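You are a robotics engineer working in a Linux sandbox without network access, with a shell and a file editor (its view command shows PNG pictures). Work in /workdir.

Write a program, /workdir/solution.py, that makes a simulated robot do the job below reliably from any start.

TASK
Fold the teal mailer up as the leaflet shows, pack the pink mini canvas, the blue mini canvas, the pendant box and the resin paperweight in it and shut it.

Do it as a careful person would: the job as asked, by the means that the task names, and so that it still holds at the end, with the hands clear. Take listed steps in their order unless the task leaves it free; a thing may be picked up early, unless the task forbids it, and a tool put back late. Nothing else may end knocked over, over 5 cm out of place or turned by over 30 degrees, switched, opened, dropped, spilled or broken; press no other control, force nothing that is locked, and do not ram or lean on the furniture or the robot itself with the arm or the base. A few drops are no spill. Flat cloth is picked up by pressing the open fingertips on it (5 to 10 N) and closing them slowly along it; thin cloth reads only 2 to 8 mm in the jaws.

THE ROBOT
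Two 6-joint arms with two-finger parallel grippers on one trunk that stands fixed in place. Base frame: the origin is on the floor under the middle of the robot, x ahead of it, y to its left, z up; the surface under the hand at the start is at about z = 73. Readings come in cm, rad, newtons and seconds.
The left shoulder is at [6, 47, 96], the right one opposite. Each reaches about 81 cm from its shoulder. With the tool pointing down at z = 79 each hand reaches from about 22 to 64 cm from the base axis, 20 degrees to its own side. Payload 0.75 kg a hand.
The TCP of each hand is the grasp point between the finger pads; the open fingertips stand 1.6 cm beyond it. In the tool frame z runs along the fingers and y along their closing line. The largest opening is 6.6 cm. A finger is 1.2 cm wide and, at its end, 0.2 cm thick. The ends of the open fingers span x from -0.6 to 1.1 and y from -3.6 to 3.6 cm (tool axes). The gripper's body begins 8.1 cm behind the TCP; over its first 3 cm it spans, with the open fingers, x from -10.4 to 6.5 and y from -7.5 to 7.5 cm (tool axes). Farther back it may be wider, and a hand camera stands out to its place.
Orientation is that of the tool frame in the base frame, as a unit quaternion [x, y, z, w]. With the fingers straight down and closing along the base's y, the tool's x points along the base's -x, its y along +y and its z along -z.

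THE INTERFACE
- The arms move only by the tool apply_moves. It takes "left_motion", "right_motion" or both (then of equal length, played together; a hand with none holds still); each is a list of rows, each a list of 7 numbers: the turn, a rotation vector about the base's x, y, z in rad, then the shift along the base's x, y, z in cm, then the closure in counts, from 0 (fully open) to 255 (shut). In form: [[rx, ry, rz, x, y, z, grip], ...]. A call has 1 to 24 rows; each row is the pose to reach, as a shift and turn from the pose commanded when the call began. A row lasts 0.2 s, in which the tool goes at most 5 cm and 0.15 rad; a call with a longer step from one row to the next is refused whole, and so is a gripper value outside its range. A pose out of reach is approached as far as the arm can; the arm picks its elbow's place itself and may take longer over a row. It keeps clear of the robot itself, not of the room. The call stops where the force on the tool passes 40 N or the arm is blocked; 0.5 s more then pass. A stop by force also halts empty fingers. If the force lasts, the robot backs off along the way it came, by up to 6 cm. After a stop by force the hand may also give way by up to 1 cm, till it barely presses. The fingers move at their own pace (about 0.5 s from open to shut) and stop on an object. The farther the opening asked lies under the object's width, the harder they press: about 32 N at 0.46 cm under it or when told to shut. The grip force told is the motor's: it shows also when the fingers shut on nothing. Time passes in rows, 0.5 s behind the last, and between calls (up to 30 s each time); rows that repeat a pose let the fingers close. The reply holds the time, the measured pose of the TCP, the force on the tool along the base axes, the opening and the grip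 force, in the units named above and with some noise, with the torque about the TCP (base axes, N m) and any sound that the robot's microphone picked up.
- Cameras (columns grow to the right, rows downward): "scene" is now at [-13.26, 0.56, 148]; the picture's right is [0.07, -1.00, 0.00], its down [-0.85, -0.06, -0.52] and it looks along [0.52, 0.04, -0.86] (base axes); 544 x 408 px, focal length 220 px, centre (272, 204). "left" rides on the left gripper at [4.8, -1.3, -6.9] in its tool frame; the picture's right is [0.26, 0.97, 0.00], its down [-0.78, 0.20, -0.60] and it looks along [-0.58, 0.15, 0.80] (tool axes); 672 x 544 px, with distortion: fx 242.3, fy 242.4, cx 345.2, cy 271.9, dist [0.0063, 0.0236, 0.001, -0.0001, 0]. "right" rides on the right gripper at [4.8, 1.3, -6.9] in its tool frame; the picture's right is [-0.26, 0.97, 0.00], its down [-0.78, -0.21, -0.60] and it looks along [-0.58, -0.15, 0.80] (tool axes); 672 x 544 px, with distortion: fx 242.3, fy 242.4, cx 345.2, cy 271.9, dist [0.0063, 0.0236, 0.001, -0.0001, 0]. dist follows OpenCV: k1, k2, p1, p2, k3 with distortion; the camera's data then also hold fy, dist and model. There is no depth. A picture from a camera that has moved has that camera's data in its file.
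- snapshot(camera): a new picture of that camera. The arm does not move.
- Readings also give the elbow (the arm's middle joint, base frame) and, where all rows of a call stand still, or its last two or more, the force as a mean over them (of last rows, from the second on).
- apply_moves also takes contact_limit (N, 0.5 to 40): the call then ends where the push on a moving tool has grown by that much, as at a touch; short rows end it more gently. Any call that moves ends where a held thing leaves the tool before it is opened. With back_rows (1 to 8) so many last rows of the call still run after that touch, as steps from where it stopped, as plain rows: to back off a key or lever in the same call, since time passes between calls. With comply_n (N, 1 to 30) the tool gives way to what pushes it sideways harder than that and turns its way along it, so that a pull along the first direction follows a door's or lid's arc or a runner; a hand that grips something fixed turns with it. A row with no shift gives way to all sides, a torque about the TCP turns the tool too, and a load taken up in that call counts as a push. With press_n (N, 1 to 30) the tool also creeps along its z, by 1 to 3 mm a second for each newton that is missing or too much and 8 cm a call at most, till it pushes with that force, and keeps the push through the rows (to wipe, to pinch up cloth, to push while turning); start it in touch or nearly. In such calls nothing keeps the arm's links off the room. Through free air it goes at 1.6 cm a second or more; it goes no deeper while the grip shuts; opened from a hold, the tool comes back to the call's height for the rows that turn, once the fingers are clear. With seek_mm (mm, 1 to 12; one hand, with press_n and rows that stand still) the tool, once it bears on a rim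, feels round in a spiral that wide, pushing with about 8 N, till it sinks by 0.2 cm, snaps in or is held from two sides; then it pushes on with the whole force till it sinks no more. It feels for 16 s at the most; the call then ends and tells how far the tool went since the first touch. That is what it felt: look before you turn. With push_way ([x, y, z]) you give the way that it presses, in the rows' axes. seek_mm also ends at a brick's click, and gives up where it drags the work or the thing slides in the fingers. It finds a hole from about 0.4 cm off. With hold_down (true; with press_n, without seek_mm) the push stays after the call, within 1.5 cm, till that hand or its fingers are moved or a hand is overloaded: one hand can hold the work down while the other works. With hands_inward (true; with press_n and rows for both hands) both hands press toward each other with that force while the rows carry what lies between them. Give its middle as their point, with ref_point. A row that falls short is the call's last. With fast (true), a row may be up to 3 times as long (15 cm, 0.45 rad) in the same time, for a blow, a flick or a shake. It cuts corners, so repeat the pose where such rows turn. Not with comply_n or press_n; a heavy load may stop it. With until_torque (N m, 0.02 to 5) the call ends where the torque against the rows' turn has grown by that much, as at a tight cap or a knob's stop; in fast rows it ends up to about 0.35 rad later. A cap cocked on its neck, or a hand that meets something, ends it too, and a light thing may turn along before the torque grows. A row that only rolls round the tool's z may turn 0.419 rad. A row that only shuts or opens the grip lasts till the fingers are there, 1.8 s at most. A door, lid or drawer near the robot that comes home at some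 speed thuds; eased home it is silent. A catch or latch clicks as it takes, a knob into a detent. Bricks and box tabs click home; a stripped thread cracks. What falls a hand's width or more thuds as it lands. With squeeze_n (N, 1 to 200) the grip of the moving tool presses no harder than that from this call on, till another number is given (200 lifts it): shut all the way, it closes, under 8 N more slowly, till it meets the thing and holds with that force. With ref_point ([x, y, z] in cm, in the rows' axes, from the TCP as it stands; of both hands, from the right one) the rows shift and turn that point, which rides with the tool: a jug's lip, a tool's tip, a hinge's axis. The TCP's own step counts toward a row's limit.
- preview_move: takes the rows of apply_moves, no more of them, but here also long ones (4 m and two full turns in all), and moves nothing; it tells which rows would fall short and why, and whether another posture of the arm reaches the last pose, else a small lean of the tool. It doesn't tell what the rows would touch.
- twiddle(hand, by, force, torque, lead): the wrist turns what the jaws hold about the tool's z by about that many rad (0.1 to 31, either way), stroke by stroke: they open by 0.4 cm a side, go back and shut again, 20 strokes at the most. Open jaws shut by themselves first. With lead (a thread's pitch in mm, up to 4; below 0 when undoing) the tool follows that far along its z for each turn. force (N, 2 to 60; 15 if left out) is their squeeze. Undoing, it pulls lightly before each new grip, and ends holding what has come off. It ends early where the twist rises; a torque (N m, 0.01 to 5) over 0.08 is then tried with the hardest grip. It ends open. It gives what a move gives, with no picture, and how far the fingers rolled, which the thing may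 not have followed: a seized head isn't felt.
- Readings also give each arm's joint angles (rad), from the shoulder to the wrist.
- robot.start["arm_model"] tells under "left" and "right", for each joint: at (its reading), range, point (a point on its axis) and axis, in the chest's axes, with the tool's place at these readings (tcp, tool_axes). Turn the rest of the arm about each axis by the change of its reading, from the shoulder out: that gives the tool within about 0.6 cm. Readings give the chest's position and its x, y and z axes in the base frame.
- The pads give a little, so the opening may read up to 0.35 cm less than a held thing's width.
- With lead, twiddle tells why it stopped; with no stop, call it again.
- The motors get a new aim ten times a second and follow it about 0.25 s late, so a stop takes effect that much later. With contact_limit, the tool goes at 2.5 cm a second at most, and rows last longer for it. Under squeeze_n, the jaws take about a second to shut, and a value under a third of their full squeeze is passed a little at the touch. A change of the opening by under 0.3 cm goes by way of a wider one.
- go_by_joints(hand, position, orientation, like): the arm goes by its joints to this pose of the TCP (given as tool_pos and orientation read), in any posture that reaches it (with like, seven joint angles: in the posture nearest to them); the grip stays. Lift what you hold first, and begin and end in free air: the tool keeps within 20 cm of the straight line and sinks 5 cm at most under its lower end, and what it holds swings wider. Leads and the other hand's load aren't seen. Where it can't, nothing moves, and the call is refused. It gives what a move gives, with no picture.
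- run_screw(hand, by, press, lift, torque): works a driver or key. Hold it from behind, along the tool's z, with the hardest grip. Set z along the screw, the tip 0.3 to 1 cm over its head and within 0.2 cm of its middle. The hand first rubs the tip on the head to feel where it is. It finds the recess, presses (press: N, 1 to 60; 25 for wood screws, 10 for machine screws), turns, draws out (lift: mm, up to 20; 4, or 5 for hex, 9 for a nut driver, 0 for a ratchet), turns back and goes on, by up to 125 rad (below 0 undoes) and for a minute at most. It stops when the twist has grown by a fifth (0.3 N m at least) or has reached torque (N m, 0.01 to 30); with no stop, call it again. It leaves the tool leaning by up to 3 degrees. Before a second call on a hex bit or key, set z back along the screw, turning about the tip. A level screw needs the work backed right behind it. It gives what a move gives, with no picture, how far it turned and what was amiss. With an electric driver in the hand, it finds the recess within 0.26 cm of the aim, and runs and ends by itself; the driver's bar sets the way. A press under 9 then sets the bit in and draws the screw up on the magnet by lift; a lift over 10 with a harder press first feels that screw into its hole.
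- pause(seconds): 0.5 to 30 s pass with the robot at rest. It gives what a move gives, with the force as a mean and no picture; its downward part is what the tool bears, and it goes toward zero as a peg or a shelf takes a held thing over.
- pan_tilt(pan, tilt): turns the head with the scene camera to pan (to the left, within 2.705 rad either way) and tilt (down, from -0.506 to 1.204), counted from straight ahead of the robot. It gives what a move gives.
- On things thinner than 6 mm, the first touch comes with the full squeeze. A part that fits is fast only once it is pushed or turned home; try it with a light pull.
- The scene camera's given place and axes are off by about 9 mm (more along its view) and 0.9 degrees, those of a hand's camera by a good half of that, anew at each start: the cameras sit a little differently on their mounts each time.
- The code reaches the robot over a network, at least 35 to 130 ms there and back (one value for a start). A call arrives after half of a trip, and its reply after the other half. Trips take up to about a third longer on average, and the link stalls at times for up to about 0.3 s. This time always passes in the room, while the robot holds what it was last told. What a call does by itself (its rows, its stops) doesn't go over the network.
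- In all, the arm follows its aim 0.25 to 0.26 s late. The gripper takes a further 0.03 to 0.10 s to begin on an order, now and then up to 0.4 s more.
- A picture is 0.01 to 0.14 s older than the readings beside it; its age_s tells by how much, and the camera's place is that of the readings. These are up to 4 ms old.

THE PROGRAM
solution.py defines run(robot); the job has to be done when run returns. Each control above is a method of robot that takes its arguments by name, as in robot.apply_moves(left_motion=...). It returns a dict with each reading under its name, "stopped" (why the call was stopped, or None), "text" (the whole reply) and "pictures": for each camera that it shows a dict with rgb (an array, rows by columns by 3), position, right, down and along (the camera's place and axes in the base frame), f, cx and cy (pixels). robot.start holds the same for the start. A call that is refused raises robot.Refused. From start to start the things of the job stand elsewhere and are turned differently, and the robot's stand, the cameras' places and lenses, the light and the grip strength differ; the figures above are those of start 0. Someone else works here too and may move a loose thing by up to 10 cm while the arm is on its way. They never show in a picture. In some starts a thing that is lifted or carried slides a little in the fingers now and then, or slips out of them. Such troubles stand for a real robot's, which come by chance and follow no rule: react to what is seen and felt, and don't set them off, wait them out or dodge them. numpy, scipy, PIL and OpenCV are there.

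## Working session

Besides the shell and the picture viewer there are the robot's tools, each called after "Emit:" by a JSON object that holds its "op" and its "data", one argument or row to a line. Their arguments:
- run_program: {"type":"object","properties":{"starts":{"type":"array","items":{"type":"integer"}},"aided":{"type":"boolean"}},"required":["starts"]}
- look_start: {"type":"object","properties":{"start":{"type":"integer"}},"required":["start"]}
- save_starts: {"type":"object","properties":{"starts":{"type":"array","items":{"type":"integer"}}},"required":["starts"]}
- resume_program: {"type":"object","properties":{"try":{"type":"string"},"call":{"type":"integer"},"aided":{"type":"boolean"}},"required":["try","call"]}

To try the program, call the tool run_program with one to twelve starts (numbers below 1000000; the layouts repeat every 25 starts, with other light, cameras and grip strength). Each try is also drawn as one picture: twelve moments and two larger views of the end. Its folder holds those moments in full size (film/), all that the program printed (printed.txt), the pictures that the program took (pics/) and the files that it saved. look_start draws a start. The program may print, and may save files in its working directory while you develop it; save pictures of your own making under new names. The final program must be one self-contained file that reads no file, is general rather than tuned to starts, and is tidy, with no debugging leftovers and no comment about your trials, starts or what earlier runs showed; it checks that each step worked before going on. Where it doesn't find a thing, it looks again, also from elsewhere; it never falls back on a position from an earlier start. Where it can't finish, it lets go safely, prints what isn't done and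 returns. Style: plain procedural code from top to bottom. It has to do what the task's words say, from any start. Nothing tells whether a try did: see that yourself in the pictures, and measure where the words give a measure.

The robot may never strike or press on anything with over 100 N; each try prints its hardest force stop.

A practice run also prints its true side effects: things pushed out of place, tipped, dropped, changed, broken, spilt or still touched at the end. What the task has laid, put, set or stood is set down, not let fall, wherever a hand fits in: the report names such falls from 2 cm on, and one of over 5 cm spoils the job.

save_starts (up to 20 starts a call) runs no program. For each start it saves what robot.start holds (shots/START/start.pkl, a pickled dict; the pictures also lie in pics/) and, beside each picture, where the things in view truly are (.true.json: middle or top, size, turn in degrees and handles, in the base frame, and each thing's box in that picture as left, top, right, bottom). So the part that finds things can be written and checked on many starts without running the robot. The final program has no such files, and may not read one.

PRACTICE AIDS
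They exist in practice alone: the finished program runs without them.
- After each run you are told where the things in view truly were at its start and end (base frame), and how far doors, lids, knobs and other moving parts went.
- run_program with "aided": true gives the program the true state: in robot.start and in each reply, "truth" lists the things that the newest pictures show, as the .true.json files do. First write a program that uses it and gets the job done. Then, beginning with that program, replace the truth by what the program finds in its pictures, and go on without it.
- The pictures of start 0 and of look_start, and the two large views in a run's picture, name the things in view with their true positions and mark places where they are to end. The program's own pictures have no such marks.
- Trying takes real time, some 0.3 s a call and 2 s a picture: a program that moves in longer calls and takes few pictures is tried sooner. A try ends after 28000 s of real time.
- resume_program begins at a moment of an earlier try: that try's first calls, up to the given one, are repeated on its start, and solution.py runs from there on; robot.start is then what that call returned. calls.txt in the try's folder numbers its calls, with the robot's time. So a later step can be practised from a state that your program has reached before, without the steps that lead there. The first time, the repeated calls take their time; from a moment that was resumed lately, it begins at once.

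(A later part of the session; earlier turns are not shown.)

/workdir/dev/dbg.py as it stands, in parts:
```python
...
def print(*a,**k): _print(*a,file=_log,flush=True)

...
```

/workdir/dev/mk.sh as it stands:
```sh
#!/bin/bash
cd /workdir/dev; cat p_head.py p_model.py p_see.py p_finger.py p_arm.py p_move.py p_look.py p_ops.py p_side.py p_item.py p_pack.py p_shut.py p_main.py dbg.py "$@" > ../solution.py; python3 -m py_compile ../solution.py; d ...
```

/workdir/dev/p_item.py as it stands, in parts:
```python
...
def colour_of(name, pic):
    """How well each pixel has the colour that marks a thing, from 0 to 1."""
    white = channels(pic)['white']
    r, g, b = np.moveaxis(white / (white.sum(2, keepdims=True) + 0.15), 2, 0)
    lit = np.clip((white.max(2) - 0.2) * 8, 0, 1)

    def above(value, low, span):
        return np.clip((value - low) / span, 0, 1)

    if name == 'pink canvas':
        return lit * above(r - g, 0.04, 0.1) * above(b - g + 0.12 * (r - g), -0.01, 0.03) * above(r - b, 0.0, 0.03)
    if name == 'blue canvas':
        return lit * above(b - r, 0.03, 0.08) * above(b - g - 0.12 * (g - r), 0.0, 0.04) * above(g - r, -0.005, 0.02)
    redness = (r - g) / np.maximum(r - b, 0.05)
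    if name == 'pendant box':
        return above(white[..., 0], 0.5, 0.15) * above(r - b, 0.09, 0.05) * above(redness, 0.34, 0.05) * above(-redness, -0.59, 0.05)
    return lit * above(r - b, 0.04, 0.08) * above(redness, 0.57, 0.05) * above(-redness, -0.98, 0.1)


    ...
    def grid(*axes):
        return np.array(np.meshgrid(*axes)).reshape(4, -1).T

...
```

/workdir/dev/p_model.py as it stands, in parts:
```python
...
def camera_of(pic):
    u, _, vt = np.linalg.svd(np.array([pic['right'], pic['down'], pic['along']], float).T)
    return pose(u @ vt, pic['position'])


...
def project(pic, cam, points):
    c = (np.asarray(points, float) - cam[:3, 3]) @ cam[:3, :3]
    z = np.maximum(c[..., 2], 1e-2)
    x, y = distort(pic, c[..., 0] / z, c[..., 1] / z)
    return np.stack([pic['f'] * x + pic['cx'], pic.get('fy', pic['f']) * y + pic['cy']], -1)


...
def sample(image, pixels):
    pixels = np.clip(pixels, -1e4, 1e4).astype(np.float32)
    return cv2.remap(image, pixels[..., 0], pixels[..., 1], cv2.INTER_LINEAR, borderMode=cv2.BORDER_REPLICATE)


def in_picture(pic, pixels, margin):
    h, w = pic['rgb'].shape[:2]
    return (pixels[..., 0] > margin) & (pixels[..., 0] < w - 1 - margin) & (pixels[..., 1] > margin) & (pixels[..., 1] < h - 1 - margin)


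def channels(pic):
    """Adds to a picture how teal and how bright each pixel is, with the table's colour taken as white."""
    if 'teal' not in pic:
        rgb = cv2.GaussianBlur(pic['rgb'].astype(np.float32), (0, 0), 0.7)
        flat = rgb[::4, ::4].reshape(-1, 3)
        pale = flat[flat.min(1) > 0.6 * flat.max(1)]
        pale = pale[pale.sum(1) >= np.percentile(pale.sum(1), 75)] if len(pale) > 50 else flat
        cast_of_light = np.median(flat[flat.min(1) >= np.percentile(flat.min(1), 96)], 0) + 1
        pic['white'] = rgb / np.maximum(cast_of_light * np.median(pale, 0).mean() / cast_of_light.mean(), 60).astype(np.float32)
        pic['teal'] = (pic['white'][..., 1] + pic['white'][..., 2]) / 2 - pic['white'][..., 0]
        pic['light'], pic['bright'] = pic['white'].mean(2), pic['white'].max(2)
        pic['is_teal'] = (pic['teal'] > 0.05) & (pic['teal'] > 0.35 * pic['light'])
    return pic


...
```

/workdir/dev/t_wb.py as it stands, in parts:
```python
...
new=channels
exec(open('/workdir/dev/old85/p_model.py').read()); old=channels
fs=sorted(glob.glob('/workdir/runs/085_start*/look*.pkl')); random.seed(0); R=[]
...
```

```bash
cd /workdir/dev; cat p_side.py dbg.py t_col3.py
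```

```text
# ---------------------------------------------------------------- the side walls
SIDE_STATIONS = {'R': (41, 28, 90), 'L': (40.5, 28.5, -129)}


def tipped(side, slope):
    """The mailer's pose when it is tipped up on a side wall's crease."""
    out = outward(side)
    turn = turn_about(np.cross(UP, out), slope)
    return S['mailer'] @ pose(turn, out * 9.82 - turn @ out * 9.82)


def crease_sides():
    """Tips the mailer up on each side wall in turn, so that both then stand off the table."""
    goal, onward = flat_pose(39, 41.5, 86), flat_pose(*SIDE_STATIONS['R'])
    if not station(39, 41.5, 86, 9):
        return False
    s = better_way_round(lambda s: [on_flap(FRONT, s, 80, 8.5)] + carried(s, goal, 0))
    if not take_flap(FRONT, 'front', s):
        return False
    slide(s, goal, 0)
    grasp = np.linalg.inv(S['mailer']) @ on_flap(FRONT, s, angle_of('front'))
    for side in 'RL':
        if has_card('left') and angle_of('outer' + side) < 14:
            move('left', *[tipped(side, a) @ grasp for a in np.linspace(0, 68, 13)[1:]], touching=True, turn=0.09)
            if has_card('left') and apart(true_pose('left'), tipped(side, 68) @ grasp) < 3:
                wait(20)
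                S['angles']['outer' + side] = 28
            move('left', *[tipped(side, a) @ grasp for a in np.linspace(68, 0, 12)[1:]], touching=True, turn=0.09)
    if has_card('left'):
        slide(s, onward, 0)
    leave_front(s)
    return see_mailer({'front': 3, 'outerR': 4, 'outerL': 6}) and min(angle_of('outerR'), angle_of('outerL')) > 13


def on_wing(side, gap=0.0):
    turns, shifts = fold(S['angles'])
    k, out = NAMES.index('lid'), outward(side)
    away = out * cosine(24) + np.array([0, sine(24), 0])
    return at(turns[k] @ (np.array([8.9 * out[0], 18.5, 0]) + gap * away) + shifts[k], turns[k] @ frame(-away, -out[0] * UP), tip_of())


def hold_lid(side):
    """Pinches the lid with the right hand, across a wing's crease. Tells whether the hand holds it."""
    if not travel('right', on_wing(side, 9), TABLE + 14, grip=0, then=[on_wing(side)]):
        return False
    settle('right', on_wing(side, 9))
    if not look('right', {'back': 1, 'lid': 1}, 0.1, 1.5):
        return False
    move('right', on_wing(side, 7), on_wing(side))
    S['held'] = np.linalg.inv(S['mailer']) @ on_wing(side), angle_of('back'), S['mailer']
    return pinch('right', on_wing(side))


def lean_lid(to):
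    """Turns the held lid about the back wall's crease."""
    grasp, start, M = S['held']
    turn = turn_about([1, 0, 0], to - start)
    crease = np.array([0, 5.9, CARD / 2])
    S['angles']['back'] = min(to, 87)
    move('right', shifted(M @ pose(turn, crease - turn @ crease) @ grasp, -0.4 * UP), touching=True, turn=0.06)


def leave_lid():
    unpinch('right', 6.6)
    T = aim_of('right')
    move('right', shifted(T, -9 * T[:3, 2]), shifted(T, -14 * T[:3, 2] + 5 * UP))


def pitched(out, lean, pitch):
    """The tool's turn across a side wall, with its camera toward the lid and its wrist pitched toward the front."""
    return rolled(out, int(out[0]), lean) @ turn_about([0, 1, 0], pitch)


def corner(finger=0, opening=6.6):
    return np.array([-0.2, finger * opening / 2, 1.64])


def by_side(side, x, z, lean, opening=0.0, y=4.0, pitch=32):
    """The tool's pose and grip that put the inner fingertip at a point beside a side wall."""
    out = outward(side)
    return at(out * x + [0, y, z], pitched(out, lean, pitch), corner(-int(out[0]), opening)), counts(opening)


def behind(side, x, z, lean, wall=10.2):
    """As by_side, opened so far that the outer fingertip backs the wall."""
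    return by_side(side, x, z, lean, (wall - x) / cosine(lean))


def astride(side, z, pitch=32, x=9.55):
    return at(outward(side) * x + [0, 4.1, z], pitched(outward(side), 0, pitch), corner())


def side_view(side, height=11):
    """A pose from which the left hand's camera sees a side flap and the corners beside it."""
    out = outward(side)
    tip = on_panel(S['angles'], 'inner' + side, 21.75 * out[0], 0)
    return at(out * 13 + UP * max(height, tip[2] + 4.5), pitched(out, -28, 28), tip_of())


def side_names(side):
    return [name + side for name in ('outer', 'top', 'inner')]


def see_curl(side):
    """Finds out how a side flap stands when its three creases may be at any angle."""
    pic, cam = snapshot('left'), np.linalg.inv(S['mailer']) @ true_pose('left') @ S['mount']['left']
    shapes = [{**S['angles'], **dict(zip(side_names(side), (a, b, c)))} for a in range(10, 91, 10) for b in (0, 25, 50, 80) for c in (0, 25, 50, 75, 100)]
    S['angles'] = min(shapes, key=lambda angles: silhouette_miss(pic, cam, angles))
    look('left', dict.fromkeys(side_names(side), 8), 0.5)


def stand_side(side):
    """Pushes a side flap upright and bends its top strip over, with the fingertip close to the strip so that the next crease stays straight."""
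    start = min(angle_of('outer' + side), 55)

    def under(a, opening=0.0):
        return by_side(side, 9.3 + 12.2 * cosine(a), max(12.2 * sine(a) - 2.4, 1.0), -25 - a / 10, opening, 2.5 + a / 50, 10 + a / 4)

    play({'left': [by_side(side, 24, z, -27, 0, 2.5, 10) for z in (11, max(12.2 * sine(start) - 3.8, 1.0))]})
    play({'left': [under(a) for a in np.linspace(start - 3, 60, 6)] + [under(62, 2.2), under(65, 4.5)]}, step=2, touching=True)
    play({'left': [by_side(side, x, z, -32, 4.5) for x, z in ((10.1, 8.2), (9.3, 8.1), (8.5, 7.8), (8.0, 7.1), (7.9, 6.3))]}, step=1, touching=True)


def gather_side(side):
    """Pushes a side flap upright whose inner half is already bent over."""
    x = 7.3 + 5.8 * cosine(angle_of('outer' + side))
    play({'left': [by_side(side, x, 14, -40, 6.6), by_side(side, x, 7.3, -40, 6.6)]}, step=2, touching=True)
    play({'left': [by_side(side, 5.2, 8.2, -40, 6.6), behind(side, 6.8, 7, -36)]}, step=1, touching=True)


def roll_side(side):
    """Rolls the inner half of an upright side flap down over the ears, and squeezes the doubled wall low down."""
    soft = {'touching': True, 'squeeze_n': 14, 'step': 0.4, 'turn': 0.06}
    play({'left': [behind(side, *stop) for stop in ((7.9, 5.9, -32, 11), (7.9, 5.4, -32), (7.9, 5.4, -32))]}, **soft)
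    play({'left': [behind(side, *stop) for stop in ((8, 5, -26), (8, 4.5, -20))]}, **soft)
    play({'left': [behind(side, *stop, 10) for stop in ((7.8, 3.6, -12), (7.5, 2.4, -5), (7.3, 0.9, 0))]}, **soft)
    move('left', astride(side, 0.9), touching=True, step=0.5, turn=0.05)
    move('left', *[aim_of('left')] * 5, grip=255, squeeze_n=200, touching=True)


def press_home(side, clicks):
    """Presses the doubled wall down with the fingers' rail while they squeeze it and let go again, till so many clicks are heard."""
    def lower(*stops):
        return move('left', *[astride(side, z, pitch) for z, pitch in stops for _ in range(2)], touching=True, step=0.5, turn=0.05)

    move('left', *[aim_of('left')] * 3, grip=255, squeeze_n=4, touching=True)
    z, going = 1.1, lower((2.2, 40), (1.7, 45), (1.1, 47.5))
    for grip, force in ((None, 4), (255, 22), (counts(2.2), 200), (255, 6)):
        if grip and S['clicks'] < clicks:
            move('left', *[aim_of('left')] * 5, grip=grip, squeeze_n=force, touching=True)
        while going and z > -0.8 and S['clicks'] < clicks and S['now']['left_ft_force'][2] < 24:
            z -= 0.25
            going = lower((z, 47.5))
    move('left', *[aim_of('left')] * 3, grip=counts(2.2), squeeze_n=200, touching=True)
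    lower((2.5, 40))


def lock_side(side, clicks):
    """Folds a side flap over its ears and presses it home. Tells whether so many clicks were heard."""
    if angle_of('top' + side) + angle_of('inner' + side) < 70:
        stand_side(side)
    else:
        gather_side(side)
    roll_side(side)
    S['angles'].update({'fear' + side: 88, 'bear' + side: 88})
    for _ in range(3):
        if not 0.5 < S['now']['left_grip_width'] < 3.2:
            break
        press_home(side, clicks)
        if S['clicks'] >= clicks:
            break
        move('left', astride(side, 1.4), touching=True, step=0.5, turn=0.05)
        move('left', *[aim_of('left')] * 5, grip=255, squeeze_n=200, touching=True)
    locked = S['clicks'] >= clicks - 1
    unpinch('left', 3 if locked else 6.6)
    move('left', astride(side, 3.5, 34), astride(side, 9, 34, 9.55 if locked else 11.5), astride(side, 12, 34, 11.5), step=2)
    if not locked:
        move('left', side_view(side, 16), grip=0)
        see_curl(side)
    return locked


def close_side(side):
    """Folds a side wall over the ears while the right hand holds the lid. Tells whether its tabs clicked home."""
    outer, other = 'outer' + side, 'R' if side == 'L' else 'L'
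    first = angle_of('inner' + other) < 80

    def way():
        return [side_view(side), by_side(side, 24, 3, -27, 0, 2.5, 10)[0], by_side(side, 8, 7, -32)[0], astride(side, 1, 47)]

    if not (angle_of(outer) > 13 or crease_sides()):
        return False
    if not (station(*SIDE_STATIONS[side], 2) and come_to(way, {outer: 18, 'back': 6 if first else 2, 'front': 2}) and angle_of(outer) > 13):
        return False
    locked, clicks = False, S['clicks'] + 2
    if hold_lid(other):
        lean_lid(91 if first else 87)
        locked = look('left', {outer: 4, 'back': 3, 'lid': 3}, 0.8) and any(lock_side(side, clicks) for _ in range(3))
    leave_lid()
    if locked:
        S['angles'].update(zip(side_names(side), (90, 82, 98)), back=85, front=86, lid=0)
        S['angles'].update({'fear' + side: 90, 'bear' + side: 90})
    see_mailer({'lid': 3, 'back': 1 if locked else 6})
    return locked
import pickle,time,os
np.set_printoptions(precision=2,suppress=True,linewidth=200)
TR={}
_note=note
def note(r):
    for e in r.get('truth',[]): TR[e['name']]=e
    if 'truth' in r: S['truth']=r['truth']
    if 'heard' in r.get('text',''): print('   HEARD',NC[0],[l for l in r['text'].split('\n') if 'heard' in l])
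    if r.get('stopped'): print('  STOP',NC[0],str(r['stopped'])[:130])
    elif 'text' in r:
        x=[l for l in extra(r) if 'heard' not in l]
        if x: print('   TEXT',NC[0],x)
    return _note(r)
SHORT={'front wall':'front','back wall':'back','lid':'lid','tuck flap':'tuck'}
for _s,_S in (('left','L'),('right','R')):
    for _a,_b in (('front ear','fear'),('back ear','bear'),('outer wall','outer'),('wall top','top'),('inner wall','inner'),('lid wing','wing')): SHORT[_s+' '+_a]=_b+_S
def tangles(cur=True):
    return {SHORT[e['name'][12:]]:e['now'] for e in (S.get('truth',[]) if cur else TR.values()) if 'now' in e}
def fmt(d,lim=1.5): return ' '.join(f"{n}={a:.0f}" for n,a in sorted(d.items()) if abs(a)>=lim)
def angs():
    m=TR.get('teal mailer'); s='' if m is None else f"{m['centre']} y{m['yaw']:.0f} t{m['tilt']:.0f} "
    return s+fmt(tangles())
def extra(r):
    return [l[:260] for l in r['text'].split('\n') if not any(l.startswith(k) for k in ('t:','left_','right_','chest','head','left joints','right joints','stops so','stopped in','taken'))]
def show(tag,h='left',tip=None):
    r=S['now']; tip=tip_of() if tip is None else tip
    print(f"{NC[0]} {tag} {h[0]} {where(h,tip).round(1)} F{np.array(r[h+'_ft_force']).round(0)} w{r[h+'_grip_width']:.1f} | {angs()}",*extra(r))
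def true_mailer():
    m=TR['teal mailer']; S['mailer']=flat_pose(*m['centre'][:2],m['yaw'])
_look=look; NL=[0]
def look(hand,*a,**k):
    t=time.process_time(); M0=S['mailer']; A0=dict(S['angles']); g0=np.linalg.inv(M0)@true_pose(hand)@S['mount'][hand]
    ok=_look(hand,*a,**k); pic,cam,ang,n,tot,w=S['fit']; M=S['mailer']; m=TR.get('teal mailer'); ta=tangles()
    e='' if m is None else f"err {M[:2,3]-m['centre'][:2]} {wrap(yaw_of(M)-m['yaw']):.1f}"
    d=' '.join(f"{q}={v:.0f}"+(f"({ta[q]:.0f})" if q in ta else '') for q,v in ang.items() if q in ((a[0] if a else k.get('loose')) or {}))
    print(f"{NC[0]} look{NL[0]} {hand[0]} {'ok' if ok else 'FAIL'} {n}/{tot} {e} {d} tw{np.degrees(w[3:6]).round(1)} sh{w[6:].round(1)} {time.process_time()-t:.1f}s")
    pickle.dump(dict(pic={q:v for q,v in pic.items() if q not in('white','teal','light','is_teal','grid','bright')},guess=g0,before=A0,cam=cam,angles=ang,args=(a,k),truth=tangles(False),hand=hand,ok=ok),open(f'look{NL[0]:03d}.pkl','wb')); NL[0]+=1
    if not ok and CHEAT:
        snapshot('scene'); true_mailer(); S['angles'].update(tangles()); return True
    return ok
CHEAT=False
NC=[0]
class Spy:
    def __init__(s,r): s.r=r; s.start=r.start; s.Refused=r.Refused
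    def __getattr__(s,n):
        def f(**k):
            NC[0]+=1
            try: r=getattr(s.r,n)(**k)
            except s.Refused as e: print('  REFUSED',NC[0],n,str(e)[:200]); raise
            if n=='go_by_joints': print('  joints',NC[0],k['hand'],np.degrees(k['like']).round(),'->',np.degrees(r[k['hand']+'_joint angles']).round(),'t',S['now']['t'],r['t'])
            return r
        return f
def checkpoint(name):
    print('CHECKPOINT',name,NC[0],'t',S['now']['t'])
    pickle.dump(({k:v for k,v in S.items() if k not in('robot','now','fit')},NC[0],TR),open(f'cp_{name}.pkl','wb'))
def restore(robot,path):
    st,NC[0],tr=pickle.load(open(path,'rb')); S.update(st); TR.update(tr); S['robot']=Spy(robot); note(robot.start); S.setdefault('usual',dict(S['twist'])); S.setdefault('looked',{'left':joints('left')}); S.setdefault('clicks',0)
_print=print; _log=open('log.txt','a')
def print(*a,**k): _print(*a,file=_log,flush=True)

def rep(t,tip=None,cam='left',h='left'):
    snapshot(cam); show(t,h,tip=tip)
def both(t,tip=None,side='L'):
    a={}
    if S['grip']['right']>200: snapshot('right'); a=tangles()
    snapshot('left'); a.update(tangles()); r=S['now']; m=TR['teal mailer']
    print(f"{NC[0]} {t} {where('left',corner() if tip is None else tip).round(1)} F{np.array(r['left_ft_force']).round(0)} R{np.array(r['right_ft_force']).round(0)} w{r['left_grip_width']:.2f} | {m['centre']} y{m['yaw']:.0f} t{m['tilt']:.0f}",' '.join(f'{k}={v:.1f}' for k,v in sorted(a.items()) if k in('front','back','lid') or k[-1]==side))
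def thing_truth(name):
    e=TR.get({'pink canvas':'pink mini canvas','blue canvas':'blue mini canvas','paperweight':'resin paperweight'}.get(name,name))
    return None if e is None else (e['centre'][:2],e['foot_top_z'][1],e['yaw'],e['tilt'])
def lidrep(t):
    a={}
    for c in ('scene','left'): snapshot(c); a.update(tangles())
    r=S['now']; m=TR['teal mailer']
    print(f"{NC[0]} {t} F{np.array(r['left_ft_force']).round(0)} e{(S['mailer'][:3,:3].T@gap(true_pose('left'),aim_of('left'))[3:]).round(1)}{np.degrees(S['mailer'][:3,:3].T@gap(true_pose('left'),aim_of('left'))[:3]).round(0)} w{r['left_grip_width']:.2f} | {m['centre']} y{m['yaw']:.0f} t{m['tilt']:.0f}",' '.join(f'{k}={v:.1f}' for k,v in sorted(a.items()) if k in('front','back','lid','tuck','wingL','wingR')))

import sys,traceback
T0=time.time(); LIMIT=2400
class Enough(Exception): pass
_play=play
def play(ways,*a,**k):
    if time.time()-T0>LIMIT: raise Enough()
    ok=_play(ways,*a,**k); f=sys._getframe(1); names=[]
    while f and len(names)<2:
        if f.f_code.co_name not in('move','wrapped','<genexpr>','play'): names.append(f.f_code.co_name)
        f=f.f_back
    h=list(ways)[0]; r=S['now']
    if 'mailer' in S: print(f"  {NC[0]} t{r['t']:.0f} {'<'.join(names)} {h[0]} {where(h,tip_of()).round(1)} e{apart(true_pose(h),list(ways.values())[0][-1][0]):.1f} F{np.array(r[h+'_ft_force']).round(0)} w{r[h+'_grip_width']:.2f} | {angs()}")
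    return ok
STEPN={}
def _wrap(name,cp):
    f=globals()[name]
    def wrapped(*a,**k):
        tag=name+''.join('_'+x.replace(' ','') for x in a if isinstance(x,str))
        if cp:
            STEPN[tag]=STEPN.get(tag,-1)+1; checkpoint(tag+str(STEPN[tag]))
        else: print('>',NC[0],tag,*[np.round(x,1) for x in a if isinstance(x,(int,float))])
        r=f(*a,**k)
        M=S.get('mailer')
        print('##' if cp else '<',NC[0],tag,'->',r if not isinstance(r,(np.ndarray,tuple)) else 'val',f"t{S['now']['t']:.0f} wall{time.time()-T0:.0f}",'' if M is None else f"M{M[:2,3]} {yaw_of(M):.0f}",fmt(S['angles']) if cp else '')
        if cp: print('## true',fmt(tangles(False)))
        return r
    globals()[name]=wrapped
for _n in 'fold_front fold_back fold_ear crease_sides close_side fold_wing pack fold_tuck shut_lid'.split(): _wrap(_n,True)
for _n in 'find_mailer drag lift_edge scoop_up take_flap carry station come_to work_ear hold_lid lock_side pin_down crease_flap take_thing stow'.split(): _wrap(_n,False)
_see_thing=see_thing
def see_thing(name):
    T,pic=_see_thing(name); print('   scene',name,None if T is None else (T[:3,3],round(yaw_of(T))),'true',thing_truth(name)); return T,pic
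_look_at_thing=look_at_thing
def look_at_thing(hand,name,near):
    T=_look_at_thing(hand,name,near); print('   thing',hand,name,None if T is None else (T[:3,3],round(yaw_of(T))),'true',thing_truth(name)); return T
_choose_hold=choose_hold
def choose_hold(name,T):
    c=_choose_hold(name,T); print('   choice',c); return c
_square_up=square_up
def square_up(seen,trust):
    m=TR.get('teal mailer'); b=yaw_of(S['mailer']); _square_up(seen,trust)
    if m: print(f"   square hand {wrap(b-m['yaw']):.1f} head",None if seen is None else round(wrap(yaw_of(seen)-m['yaw']),1),'err',S['mailer'][:2,3]-m['centre'][:2])
def go_on(first=0,last=99,tries=2):
    steps=job()[first:last]
    try:
        while steps and any(steps[0][1](*steps[0][2:]) for _ in range(tries)): steps.pop(0)
        print('### END',len(steps),'left',[s[0] for s in steps[:1]],'t',S['now']['t'])
        if not steps and last==99: clear_hands(); snapshot('scene'); print('### FINAL',angs())
    except Exception: print('### CRASH',traceback.format_exc())
def run(robot):
    begin(Spy(robot)); note(robot.start); park('right'); go_on()
exec(open('/workdir/dev/off.py').read())
import json,glob,sys
from PIL import Image
def load(p):
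    d=json.load(open(p[:-4]+'.json')); d['rgb']=np.array(Image.open(p).convert('RGB')); return d
N={'pink canvas':'pink mini canvas','blue canvas':'blue mini canvas','paperweight':'resin paperweight','pendant box':'pendant box'}
disc = cv2.getStructuringElement(cv2.MORPH_ELLIPSE, (25, 25)).astype(np.float32)
ring = np.pad(disc, 10) - 0.7 * (cv2.getStructuringElement(cv2.MORPH_ELLIPSE, (45, 45)) - cv2.dilate(np.pad(disc, 10), np.ones((7, 7))))
ab=lambda v,l,s:np.clip((v-l)/s,0,1)
R={}
for d in sorted(glob.glob('/workdir/shots/*'),key=lambda d:int(d.split('/')[-1])):
    tr=json.load(open(d+'/pics/000_scene.true.json')); tr=tr if isinstance(tr,list) else tr['things']; tr={e['name']:e for e in tr}
    pic=load(d+'/pics/000_scene.png'); W=channels(pic)['white']; cam=camera_of(pic)
    xs,ys=np.arange(22,68.1,.25),np.arange(-50,48.1,.25); grid=np.stack(np.broadcast_arrays(xs[:,None],ys,75.2),-1); uv=project(pic,cam,grid); ins=in_picture(pic,uv,2)
    L=sample(pic['light'],uv).astype(np.float32); sd=np.sqrt(np.maximum(cv2.GaussianBlur((L-cv2.GaussianBlur(L,(0,0),3))**2,(0,0),3),0))
    r,g,b=np.moveaxis(W/(W.sum(2,keepdims=True)+0.15),2,0); lit=np.clip((W.max(2)-0.2)*8,0,1)
    V={(n,'now'):colour_of(n,pic) for n in THINGS}
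    V['blue canvas','hue']=lit*ab(b-r,.03,.08)*ab(b-g-.12*(g-r),0,.04)*ab(g-r-0.1*(b-r),0,0.015)
    V['blue canvas','hue+sat']=lit*ab(b-r,.05,.08)*ab(b-g-.12*(g-r),0,.04)*ab(g-r-0.1*(b-r),0,0.015)
    V['pink canvas','loose']=lit*ab(r-g,.04,.1)*ab(b-g+.2*(r-g),-.01,.03)*ab(r-b,0,.03)
    for (n,tag),m in V.items():
        if N[n] not in tr: continue
        t=np.array(tr[N[n]]['centre'][:2]); near=np.linalg.norm(grid[...,:2]-t,axis=2)<7
        M=sample(m.astype(np.float32),uv)*ins
        for tx,MM in (('',M),('*tex',M*ab(sd,0.01,0.04))):
            if tx and 'canvas' not in n: continue
            sc=cv2.GaussianBlur(cv2.filter2D(MM.astype(np.float32),-1,ring/disc.sum()),(0,0),2)
            R.setdefault((n,tag+tx),[]).append((sc[near].max(),sc[~near].max(),int(d.split('/')[-1])))
for k,r in R.items():
    r=np.array(r); q=r[:,1]/r[:,0]; i=np.argsort(-q)[:3]; j=np.argsort(r[:,0])[:3]
    print(k,len(r),'own low',r[j,0].round(2),r[j,2],'med',np.median(r[:,0]).round(2),'other max',r[:,1].max().round(2),'worst ratio',q[i].round(2),r[i,2])
```

```bash
cd /workdir/dev; cat off.py | head -20; cat > t_col4.py <<'EOF'
exec(open('/workdir/dev/off.py').read())
import json,glob,sys
from PIL import Image
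def load(p):
    d=json.load(open(p[:-4]+'.json')); d['rgb']=np.array(Image.open(p).convert('RGB')); return d
N={'pink canvas':'pink mini canvas','blue canvas':'blue mini canvas','paperweight':'resin paperweight','pendant box':'pendant box'}
disc = cv2.getStructuringElement(cv2.MORPH_ELLIPSE, (25, 25)).astype(np.float32)
ring = np.pad(disc, 10) - 0.7 * (cv2.getStructuringElement(cv2.MORPH_ELLIPSE, (45, 45)) - cv2.dilate(np.pad(disc, 10), np.ones((7, 7))))
ab=lambda v,l,s:np.clip((v-l)/s,0,1)
R={}
def wb(pic,mode):
    rgb = cv2.GaussianBlur(pic['rgb'].astype(np.float32), (0, 0), 0.7)
    flat = rgb[::4, ::4].reshape(-1, 3)
    pale = flat[flat.min(1) > 0.6 * flat.max(1)]
    pale = pale[pale.sum(1) >= np.percentile(pale.sum(1), 75)] if len(pale) > 50 else flat
    if mode=='noclip': flat=flat[flat.max(1)<245]
    c = np.median(flat[flat.min(1) >= np.percentile(flat.min(1), 96)], 0) + 1
    return rgb / np.maximum(c * np.median(pale, 0).mean() / c.mean(), 60).astype(np.float32),c,np.mean(rgb.max(2)>245)
for d in sorted(glob.glob('/workdir/shots/*'),key=lambda d:int(d.split('/')[-1])):
    tr=json.load(open(d+'/pics/000_scene.true.json')); tr=tr if isinstance(tr,list) else tr['things']; tr={e['name']:e for e in tr}
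    pic=load(d+'/pics/000_scene.png'); cam=camera_of(pic)
    xs,ys=np.arange(22,68.1,.25),np.arange(-40,48.1,.25); grid=np.stack(np.broadcast_arrays(xs[:,None],ys,75.2),-1); uv=project(pic,cam,grid); ins=in_picture(pic,uv,2)
    for mode in ('now','noclip'):
        W,c,cl=wb(pic,mode)
        if d.split('/')[-1] in('15','110','104','7'): print(d[-4:],mode,c,round(cl,3))
        r,g,b=np.moveaxis(W/(W.sum(2,keepdims=True)+0.15),2,0); lit=np.clip((W.max(2)-0.2)*8,0,1)
        V={}
        V['blue canvas','now']=lit * ab(b - r, 0.03, 0.08) * ab(b - g - 0.12 * (g - r), 0.0, 0.04) * ab(g - r, -0.005, 0.02)
        V['blue canvas','low']=lit * ab(b - r, 0.015, 0.05) * ab(b - g - 0.12 * (g - r), 0.0, 0.025) * ab(g - r, -0.005, 0.015)
        V['blue canvas','low2']=lit * ab(b - r, 0.02, 0.05) * ab(b - g - 0.2 * (g - r), 0.0, 0.02) * ab(g - r, -0.003, 0.012)
        for (n,tag),m in V.items():
            if N[n] not in tr: continue
            t=np.array(tr[N[n]]['centre'][:2]); near=np.linalg.norm(grid[...,:2]-t,axis=2)<7
            M=sample(m.astype(np.float32),uv)*ins
            sc=cv2.GaussianBlur(cv2.filter2D(M.astype(np.float32),-1,ring/disc.sum()),(0,0),2)
            R.setdefault((n,mode+' '+tag),[]).append((sc[near].max(),sc[~near].max(),int(d.split('/')[-1])))
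for k,r in R.items():
    r=np.array(r); q=r[:,1]/r[:,0]; i=np.argsort(-q)[:3]; j=np.argsort(r[:,0])[:3]
    print(k,len(r),'own low',r[j,0].round(2),r[j,2],'med',np.median(r[:,0]).round(2),'other max',r[:,1].max().round(2),'worst ratio',q[i].round(2),r[i,2])
EOF
time python3 t_col4.py
```

```text
import pickle
for f in 'p_head p_model p_see p_finger p_arm p_move p_look p_ops p_side p_item p_pack p_shut p_main'.split(): exec(open(f'/workdir/dev/{f}.py').read())
np.set_printoptions(precision=2,suppress=True,linewidth=200)
def cp(path):
    st,_,tr=pickle.load(open('/workdir/runs/'+path+'.pkl','rb')); S.update(st); return tr
def _box(x,y,z,d=0.9):
    g=np.array(np.meshgrid(*[np.linspace(a,b,int((b-a)/d)+2) for a,b in (x,y,z)],indexing='ij')).reshape(3,-1).T
    lo,hi=g.min(0),g.max(0); return g[((g==lo)|(g==hi)).any(1)]
PARTS={'rail':_box((-2,2.3),(-7.5,7.5),(-11.7,-8.1)),'cube':_box((4,6.5),(-2.3,2.3),(-10,-7)),'wrist':_box((-2.5,2.5),(-2.5,2.5),(-24,-11.7)),
 'box':_box((-2.2,2.2),(-2.3,2.3),(-1.6,1.6))@turn_about([0,1,0],-30).T+[-8.5,0,-10.9]}
def finger_points(w,s):
    P=[]
    for t in np.arange(0,9.7,0.5):
        x0,x1=max(-0.2-0.03*t-0.3*max(0,t-3),-1.8),min(0.85+0.21*t,1.9); y1=min(0.2+0.416*t,3.1)
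        P+=[(x,s*(w/2+y),1.64-t) for x in np.linspace(x0,x1,4) for y in np.linspace(0,y1,4)]
    return np.array(P)
FAR=[cv2.distanceTransform((CHART!=k).astype(np.uint8),cv2.DIST_L2,5)/20 for k in range(len(NAMES))]
def clearance(T,angles,w=0.3,skip=(),skip_fingers=()):
    """T: tool pose in the mailer frame -> sorted list of (gap, part, panel)"""
    out=[]; sh=fold(angles)
ts/7 now [192.55 186.38 168.88] 0.0
ts/7 noclip [192.55 186.38 168.88] 0.0
s/15 now [255.29 255.33 244.44] 0.129
s/15 noclip [241.3 227.8 200.7] 0.129
/104 now [247.79 241.03 221.28] 0.044
/104 noclip [242.02 231.62 208.59] 0.044
/110 now [255.78 255.32 227.9 ] 0.065
/110 noclip [237.48 223.79 195.65] 0.065
('blue canvas', 'now now') 45 own low [0.01 0.01 0.04] [ 15. 110. 104.] med 0.2 other max 0.11 worst ratio [0.35 0.32 0.24] [ 13. 110.   5.]
('blue canvas', 'now low') 45 own low [0.08 0.12 0.19] [ 15. 110. 104.] med 0.51 other max 0.19 worst ratio [0.3  0.28 0.27] [ 13. 101.   5.]
('blue canvas', 'now low2') 45 own low [0.06 0.08 0.16] [ 15. 110. 104.] med 0.47 other max 0.2 worst ratio [0.32 0.26 0.24] [ 13.   5. 110.]
('blue canvas', 'noclip now') 45 own low [0.05 0.07 0.07] [101.  12. 103.] med 0.21 other max 0.11 worst ratio [0.35 0.24 0.19] [13.  5. 15.]
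('blue canvas', 'noclip low') 45 own low [0.23 0.32 0.32] [101.  12. 103.] med 0.54 other max 0.24 worst ratio [0.37 0.3  0.28] [ 15.  13. 101.]
('blue canvas', 'noclip low2') 45 own low [0.2  0.27 0.28] [101. 103.  12.] med 0.51 other max 0.23 worst ratio [0.35 0.32 0.26] [15. 13.  5.]
real	0m4.364s
user	0m4.477s
sys	0m0.088s
```

```bash
cd /workdir/dev; python3 - <<'EOF'
import re
s=open('p_model.py').read()
s=s.replace("""        cast_of_light = np.median(flat[flat.min(1) >= np.percentile(flat.min(1), 96)], 0) + 1
""","""        lowest = flat.min(1) * (flat.max(1) < 245)
        cast_of_light = np.median(flat[lowest >= np.percentile(lowest, 96)], 0) + 1
""")
open('p_model.py','w').write(s)
s=open('p_item.py').read()
s=s.replace("return lit * above(b - r, 0.03, 0.08) * above(b - g - 0.12 * (g - r), 0.0, 0.04) * above(g - r, -0.005, 0.02)","return lit * above(b - r, 0.022, 0.055) * above(b - g - 0.2 * (g - r), 0.0, 0.022) * above(g - r, -0.003, 0.012)")
open('p_item.py','w').write(s)
EOF
cat t_col.py; ls t_*.py; ls ../runs/085_start5/ | grep -v look | head -50; ls ../runs/085_start5/pics | tail -30
```

```text
exec(open('/workdir/dev/off.py').read())
import json,glob,sys
from PIL import Image
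def load(p):
    d=json.load(open(p[:-4]+'.json')); d['rgb']=np.array(Image.open(p).convert('RGB')); return d
N={'pink canvas':'pink mini canvas','blue canvas':'blue mini canvas','paperweight':'resin paperweight','pendant box':'pendant box'}
R={n:[] for n in THINGS}
def test(tag,pic,truth):
    for name in THINGS:
        if N[name] not in truth: continue
        t=np.array(truth[N[name]][:2]); cam=camera_of(pic); top=TABLE+THINGS[name][2]+BOARD/2
        spot,share=spot_thing(name,pic,cam,(45,4),(23,44),top)
        own=spot_thing(name,pic,cam,t,(9,9),top)
        co=spot_thing(name,pic,cam,(48,-46),(20,10),top)
        R[name].append((own[1],co[1] if np.linalg.norm(co[0][:2]-t)>7 else 0,np.linalg.norm(spot[:2]-t)))
        if np.linalg.norm(spot[:2]-t)>4.5 or share<LEAST_COLOUR[name]*1.3: print(tag,name,spot[:2],t,round(share,2),round(own[1],2))
for d in sorted(glob.glob('/workdir/shots/*')):
    tr=json.load(open(d+'/pics/000_scene.true.json')); tr=tr if isinstance(tr,list) else tr['things']
    test(d[-3:],load(d+'/pics/000_scene.png'),{e['name']:e.get('centre') for e in tr})
test('7',load('/workdir/runs/085_start7/pics/580_scene.png'),{'blue mini canvas':(43.5,-4),'pink mini canvas':(43.3,4.4)})
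test('9',load('/workdir/runs/085_start9/pics/512_scene.png'),{'blue mini canvas':(44.6,-17.5)})
test('10',load('/workdir/runs/085_start10/pics/574_scene.png'),{'blue mini canvas':(42.8,-13.8)})
for n,r in R.items():
    r=np.array(r); print(n,len(r),'own min/med',r[:,0].min().round(2),np.median(r[:,0]).round(2),'other max',r[:,1].max().round(2),'err max',r[:,2].max().round(1))
t_col.py
t_col2.py
t_col3.py
t_col4.py
t_mid.py
t_scene.py
t_wb.py
t_wing.py
t_wing2.py
calls.txt
cp_close_side_L0.pkl
cp_close_side_L1.pkl
cp_close_side_R0.pkl
cp_close_side_R1.pkl
cp_crease_sides0.pkl
cp_crease_sides1.pkl
cp_crease_sides2.pkl
cp_fold_back0.pkl
cp_fold_ear_bearL0.pkl
cp_fold_ear_fearL0.pkl
cp_fold_ear_fearR0.pkl
cp_fold_front0.pkl
cp_fold_tuck0.pkl
cp_fold_wing_L0.pkl
cp_fold_wing_R0.pkl
cp_pack_bluecanvas0.pkl
cp_pack_paperweight0.pkl
cp_pack_pendantbox0.pkl
cp_pack_pinkcanvas0.pkl
cp_shut_lid0.pkl
cp_shut_lid1.pkl
film
film.png
log.txt
pics
printed.txt
solution.py
758_left.json
758_left.png
760_left.json
760_left.png
761_scene.json
761_scene.png
772_left.json
772_left.png
774_left.json
774_left.png
775_scene.json
775_scene.png
777_left.json
777_left.png
785_left.json
785_left.png
789_scene.json
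789_scene.png
791_left.json
791_left.png
793_left.json
793_left.png
794_scene.json
794_scene.png
796_left.json
796_left.png
806_left.json
806_left.png
809_scene.json
809_scene.png
```

```bash
cd /workdir/dev; python3 t_col3.py | grep "'now')"; grep -hE "^   (thing|scene|choice)" ../runs/085_start{5,12,14,8}/log.txt | cut -c1-170 | head -80
```

```text
('pink canvas', 'now') 45 own low [0.06 0.06 0.08] [110.  15.  16.] med 0.22 other max 0.11 worst ratio [0.49 0.33 0.32] [ 13.   5. 106.]
('blue canvas', 'now') 45 own low [0.17 0.22 0.23] [101. 103.  12.] med 0.45 other max 0.21 worst ratio [0.34 0.33 0.26] [15. 13.  5.]
('pendant box', 'now') 45 own low [0.24 0.42 0.47] [112.  12. 116.] med 0.69 other max 0.46 worst ratio [0.65 0.59 0.57] [  5. 105. 108.]
('paperweight', 'now') 45 own low [0.12 0.14 0.17] [ 15. 103.  12.] med 0.35 other max 0.06 worst ratio [0.2  0.18 0.13] [105.  18.  12.]
   scene pink canvas (array([ 60.08, -20.46,  75.7 ]), 93) true ([56.4, -18.2], 75.7, 97.0, 0)
   choice ('right', 180, 25)
   thing right pink canvas (array([ 54.32, -18.5 ,  75.7 ]), 128) true ([54.1, -16.3], 75.7, 95.0, 0)
   scene pink canvas (array([ 57.6 , -18.42,  75.7 ]), 94) true ([54.1, -16.3], 75.7, 95.0, 0)
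   choice ('right', 180, 25)
   thing right pink canvas (array([ 54.65, -16.83,  75.7 ]), 26) true ([54.1, -16.3], 75.7, 95.0, 0)
   scene pink canvas (array([ 57.73, -18.41,  75.7 ]), 93) true ([54.1, -16.3], 75.7, 95.0, 0)
   choice ('right', 180, 25)
   thing right pink canvas (array([ 53.79, -17.  ,  75.7 ]), 94) true ([54.1, -16.3], 75.7, 95.0, 0)
   thing right pink canvas (array([ 54.71, -17.42,  75.7 ]), 95) true ([54.1, -16.3], 75.7, 95.0, 0)
   choice ('left', 0, 25)
   thing left pink canvas (array([33.44, -0.78, 74.6 ]), 147) true ([33.6, -0.5], 74.6, 148.0, 0)
   scene pink canvas (array([35.77,  1.25, 74.6 ]), 143) true ([34.7, 2.6], 74.6, 141.0, 0)
   choice ('left', 0, 25)
   thing left pink canvas (array([34.54,  2.37, 74.6 ]), 140) true ([34.7, 2.6], 74.6, 141.0, 0)
   thing left pink canvas (array([34.57,  2.35, 74.6 ]), 140) true ([34.7, 2.6], 74.6, 141.0, 0)
   thing left pink canvas (array([44.7 , 38.61, 74.88]), -66) true ([44.4, 39.8], 74.9, -63.0, 0)
   scene blue canvas (array([ 59.41, -11.77,  75.7 ]), 89) true ([55.5, -9.9], 75.7, 90.0, 0)
   choice ('right', 180, 38)
   thing right blue canvas (array([ 56.31, -11.31,  75.7 ]), 89) true ([55.5, -9.9], 75.7, 90.0, 0)
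   thing right blue canvas (array([ 56.51, -11.46,  75.7 ]), 89) true ([55.5, -9.9], 75.7, 90.0, 0)
   choice ('left', 0, 25)
   thing left blue canvas (array([33.43, -0.71, 74.6 ]), 148) true ([33.4, -0.4], 74.6, 149.0, 0)
   thing left blue canvas (array([46.33, 32.68, 74.88]), -67) true ([46.7, 34.1], 74.9, -64.0, 0)
   scene pendant box (array([ 47.97, -20.96,  75.9 ]), 84) true ([45.4, -18.8], 75.9, 87.0, 0)
   choice ('right', 180, 25)
   thing right pendant box (array([ 46.  , -20.05,  75.9 ]), 87) true ([45.4, -18.8], 75.9, 87.0, 0)
   thing right pendant box (array([ 46.03, -20.15,  75.9 ]), 86) true ([45.4, -18.8], 75.9, 87.0, 0)
   choice ('left', 90, 25)
   thing left pendant box (array([34.62, -1.54, 74.8 ]), 143) true ([35.3, -0.3], 74.8, 146.0, 0)
   thing left pendant box (array([34.62, -1.51, 74.8 ]), 144) true ([35.3, -0.3], 74.8, 146.0, 0)
   thing left pendant box (array([43.29, 38.28, 76.68]), -68) true ([43.2, 39.5], 76.7, -156.0, 0)
   scene paperweight (array([ 46.06, -12.16,  75.9 ]), 0) true ([44.5, -10.6], 75.9, 93.0, 0)
   choice ('right', 300, 25)
   thing right paperweight (array([ 45.16, -11.54,  75.9 ]), 0) true ([44.5, -10.6], 75.9, 93.0, 0)
   choice ('left', 180, 25)
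   thing left paperweight (array([34.73,  7.75, 74.8 ]), 31) true ([34.8, 8.2], 74.8, 122.0, 0)
   thing left paperweight (array([46.34, 32.53, 76.68]), -67) true ([46.1, 33.7], 76.7, -156.0, 0)
   scene pink canvas (array([47.55, -5.66, 75.7 ]), 83) true ([47.3, -5.0], 75.7, -96.0, 0)
   choice ('right', 180, 25)
   thing right pink canvas (array([48.41, -5.95, 75.7 ]), 83) true ([47.3, -5.0], 75.7, -96.0, 0)
   choice ('left', 0, 25)
   thing left pink canvas (array([33.54, -1.21, 74.6 ]), 146) true ([33.5, -1.0], 74.6, -33.0, 0)
   thing left pink canvas (array([42.98, 40.02, 74.88]), -65) true ([43.2, 40.2], 74.9, 117.0, 0)
   scene blue canvas (array([ 46.72, -14.02,  75.7 ]), 77) true ([46.3, -13.1], 75.7, -103.0, 0)
   choice ('right', 180, 25)
   thing right blue canvas (array([ 47.46, -14.15,  75.7 ]), 76) true ([46.3, -13.1], 75.7, -103.0, 0)
   choice ('left', 0, 25)
   thing left blue canvas (array([34.04, -1.36, 74.6 ]), 146) true ([33.9, -1.1], 74.6, -33.0, 0)
   thing left blue canvas (array([45.65, 34.28, 74.88]), -64) true ([46.1, 34.5], 74.9, 116.0, 0)
   scene pendant box (array([58.07, -7.53, 75.9 ]), 75) true ([58.1, -6.9], 75.9, -106.0, 0)
   choice ('right', 270, 38)
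   thing right pendant box (array([57.72, -6.65, 75.9 ]), 72) true ([58.1, -6.9], 75.9, -106.0, 0)
   choice ('left', 180, 25)
   thing left pendant box (array([33.16,  0.68, 74.8 ]), 62) true ([33.4, 1.0], 74.8, -117.0, 0)
   thing left pendant box (array([33.16,  0.67, 74.8 ]), 62) true ([33.4, 1.0], 74.8, -117.0, 0)
   thing left pendant box (array([43.27, 39.97, 76.68]), -64) true ([43.1, 40.0], 76.7, -63.0, 0)
   scene paperweight (array([ 55.77, -15.38,  75.9 ]), 0) true ([57.2, -15.0], 75.9, -100.0, 0)
   choice ('right', 300, 25)
   thing right paperweight (array([ 57.67, -15.44,  75.9 ]), 0) true ([57.2, -15.0], 75.9, -100.0, 0)
   thing right paperweight (array([ 57.52, -15.36,  75.9 ]), 0) true ([57.2, -15.0], 75.9, -100.0, 0)
   choice ('left', 180, 25)
   thing left paperweight (array([33.73, -3.1 , 74.8 ]), 27) true ([33.7, -2.5], 74.8, -74.0, 0)
   thing left paperweight (array([45.43, 34.32, 76.68]), -64) true ([45.4, 34.4], 76.7, 15.0, 0)
   scene pink canvas (array([30.63, -7.18, 75.7 ]), 165) true ([28.1, -7.0], 75.7, -15.0, 0)
   choice ('left', 0, 25)
   thing left pink canvas (array([27.69, -6.89, 75.7 ]), 165) true ([28.1, -7.0], 75.7, -15.0, 0)
   thing left pink canvas (array([27.46, -7.88, 75.7 ]), 163) true ([28.1, -7.0], 75.7, -15.0, 0)
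   thing left pink canvas (array([42.18, 38.08, 74.88]), -66) true ([42.4, 39.1], 74.9, 116.0, 0)
   scene blue canvas (array([39.37, -9.7 , 75.7 ]), 159) true ([36.0, -9.1], 75.7, -22.0, 0)
   choice ('right', 180, 25)
   thing right blue canvas (array([35.12, -8.55, 75.7 ]), 159) true ([36.0, -9.1], 75.7, -22.0, 0)
   thing right blue canvas (array([35.24, -8.27, 75.7 ]), 160) true ([36.0, -9.1], 75.7, -22.0, 0)
   choice ('right', 180, 25)
   thing right blue canvas (array([46.77,  2.71, 74.6 ]), 142) true ([47.6, 2.5], 75.8, -38.0, 10)
   choice ('left', 180, 25)
   thing left blue canvas None true ([32.8, 12.4], 76.4, -24.0, 14)
   scene blue canvas (array([35.23, 13.23, 74.6 ]), 14) true ([32.8, 12.4], 76.4, -24.0, 14)
   choice ('left', 180, 25)
   thing left blue canvas (array([32.16, 11.55, 74.6 ]), -24) true ([32.8, 12.4], 76.4, -24.0, 14)
```

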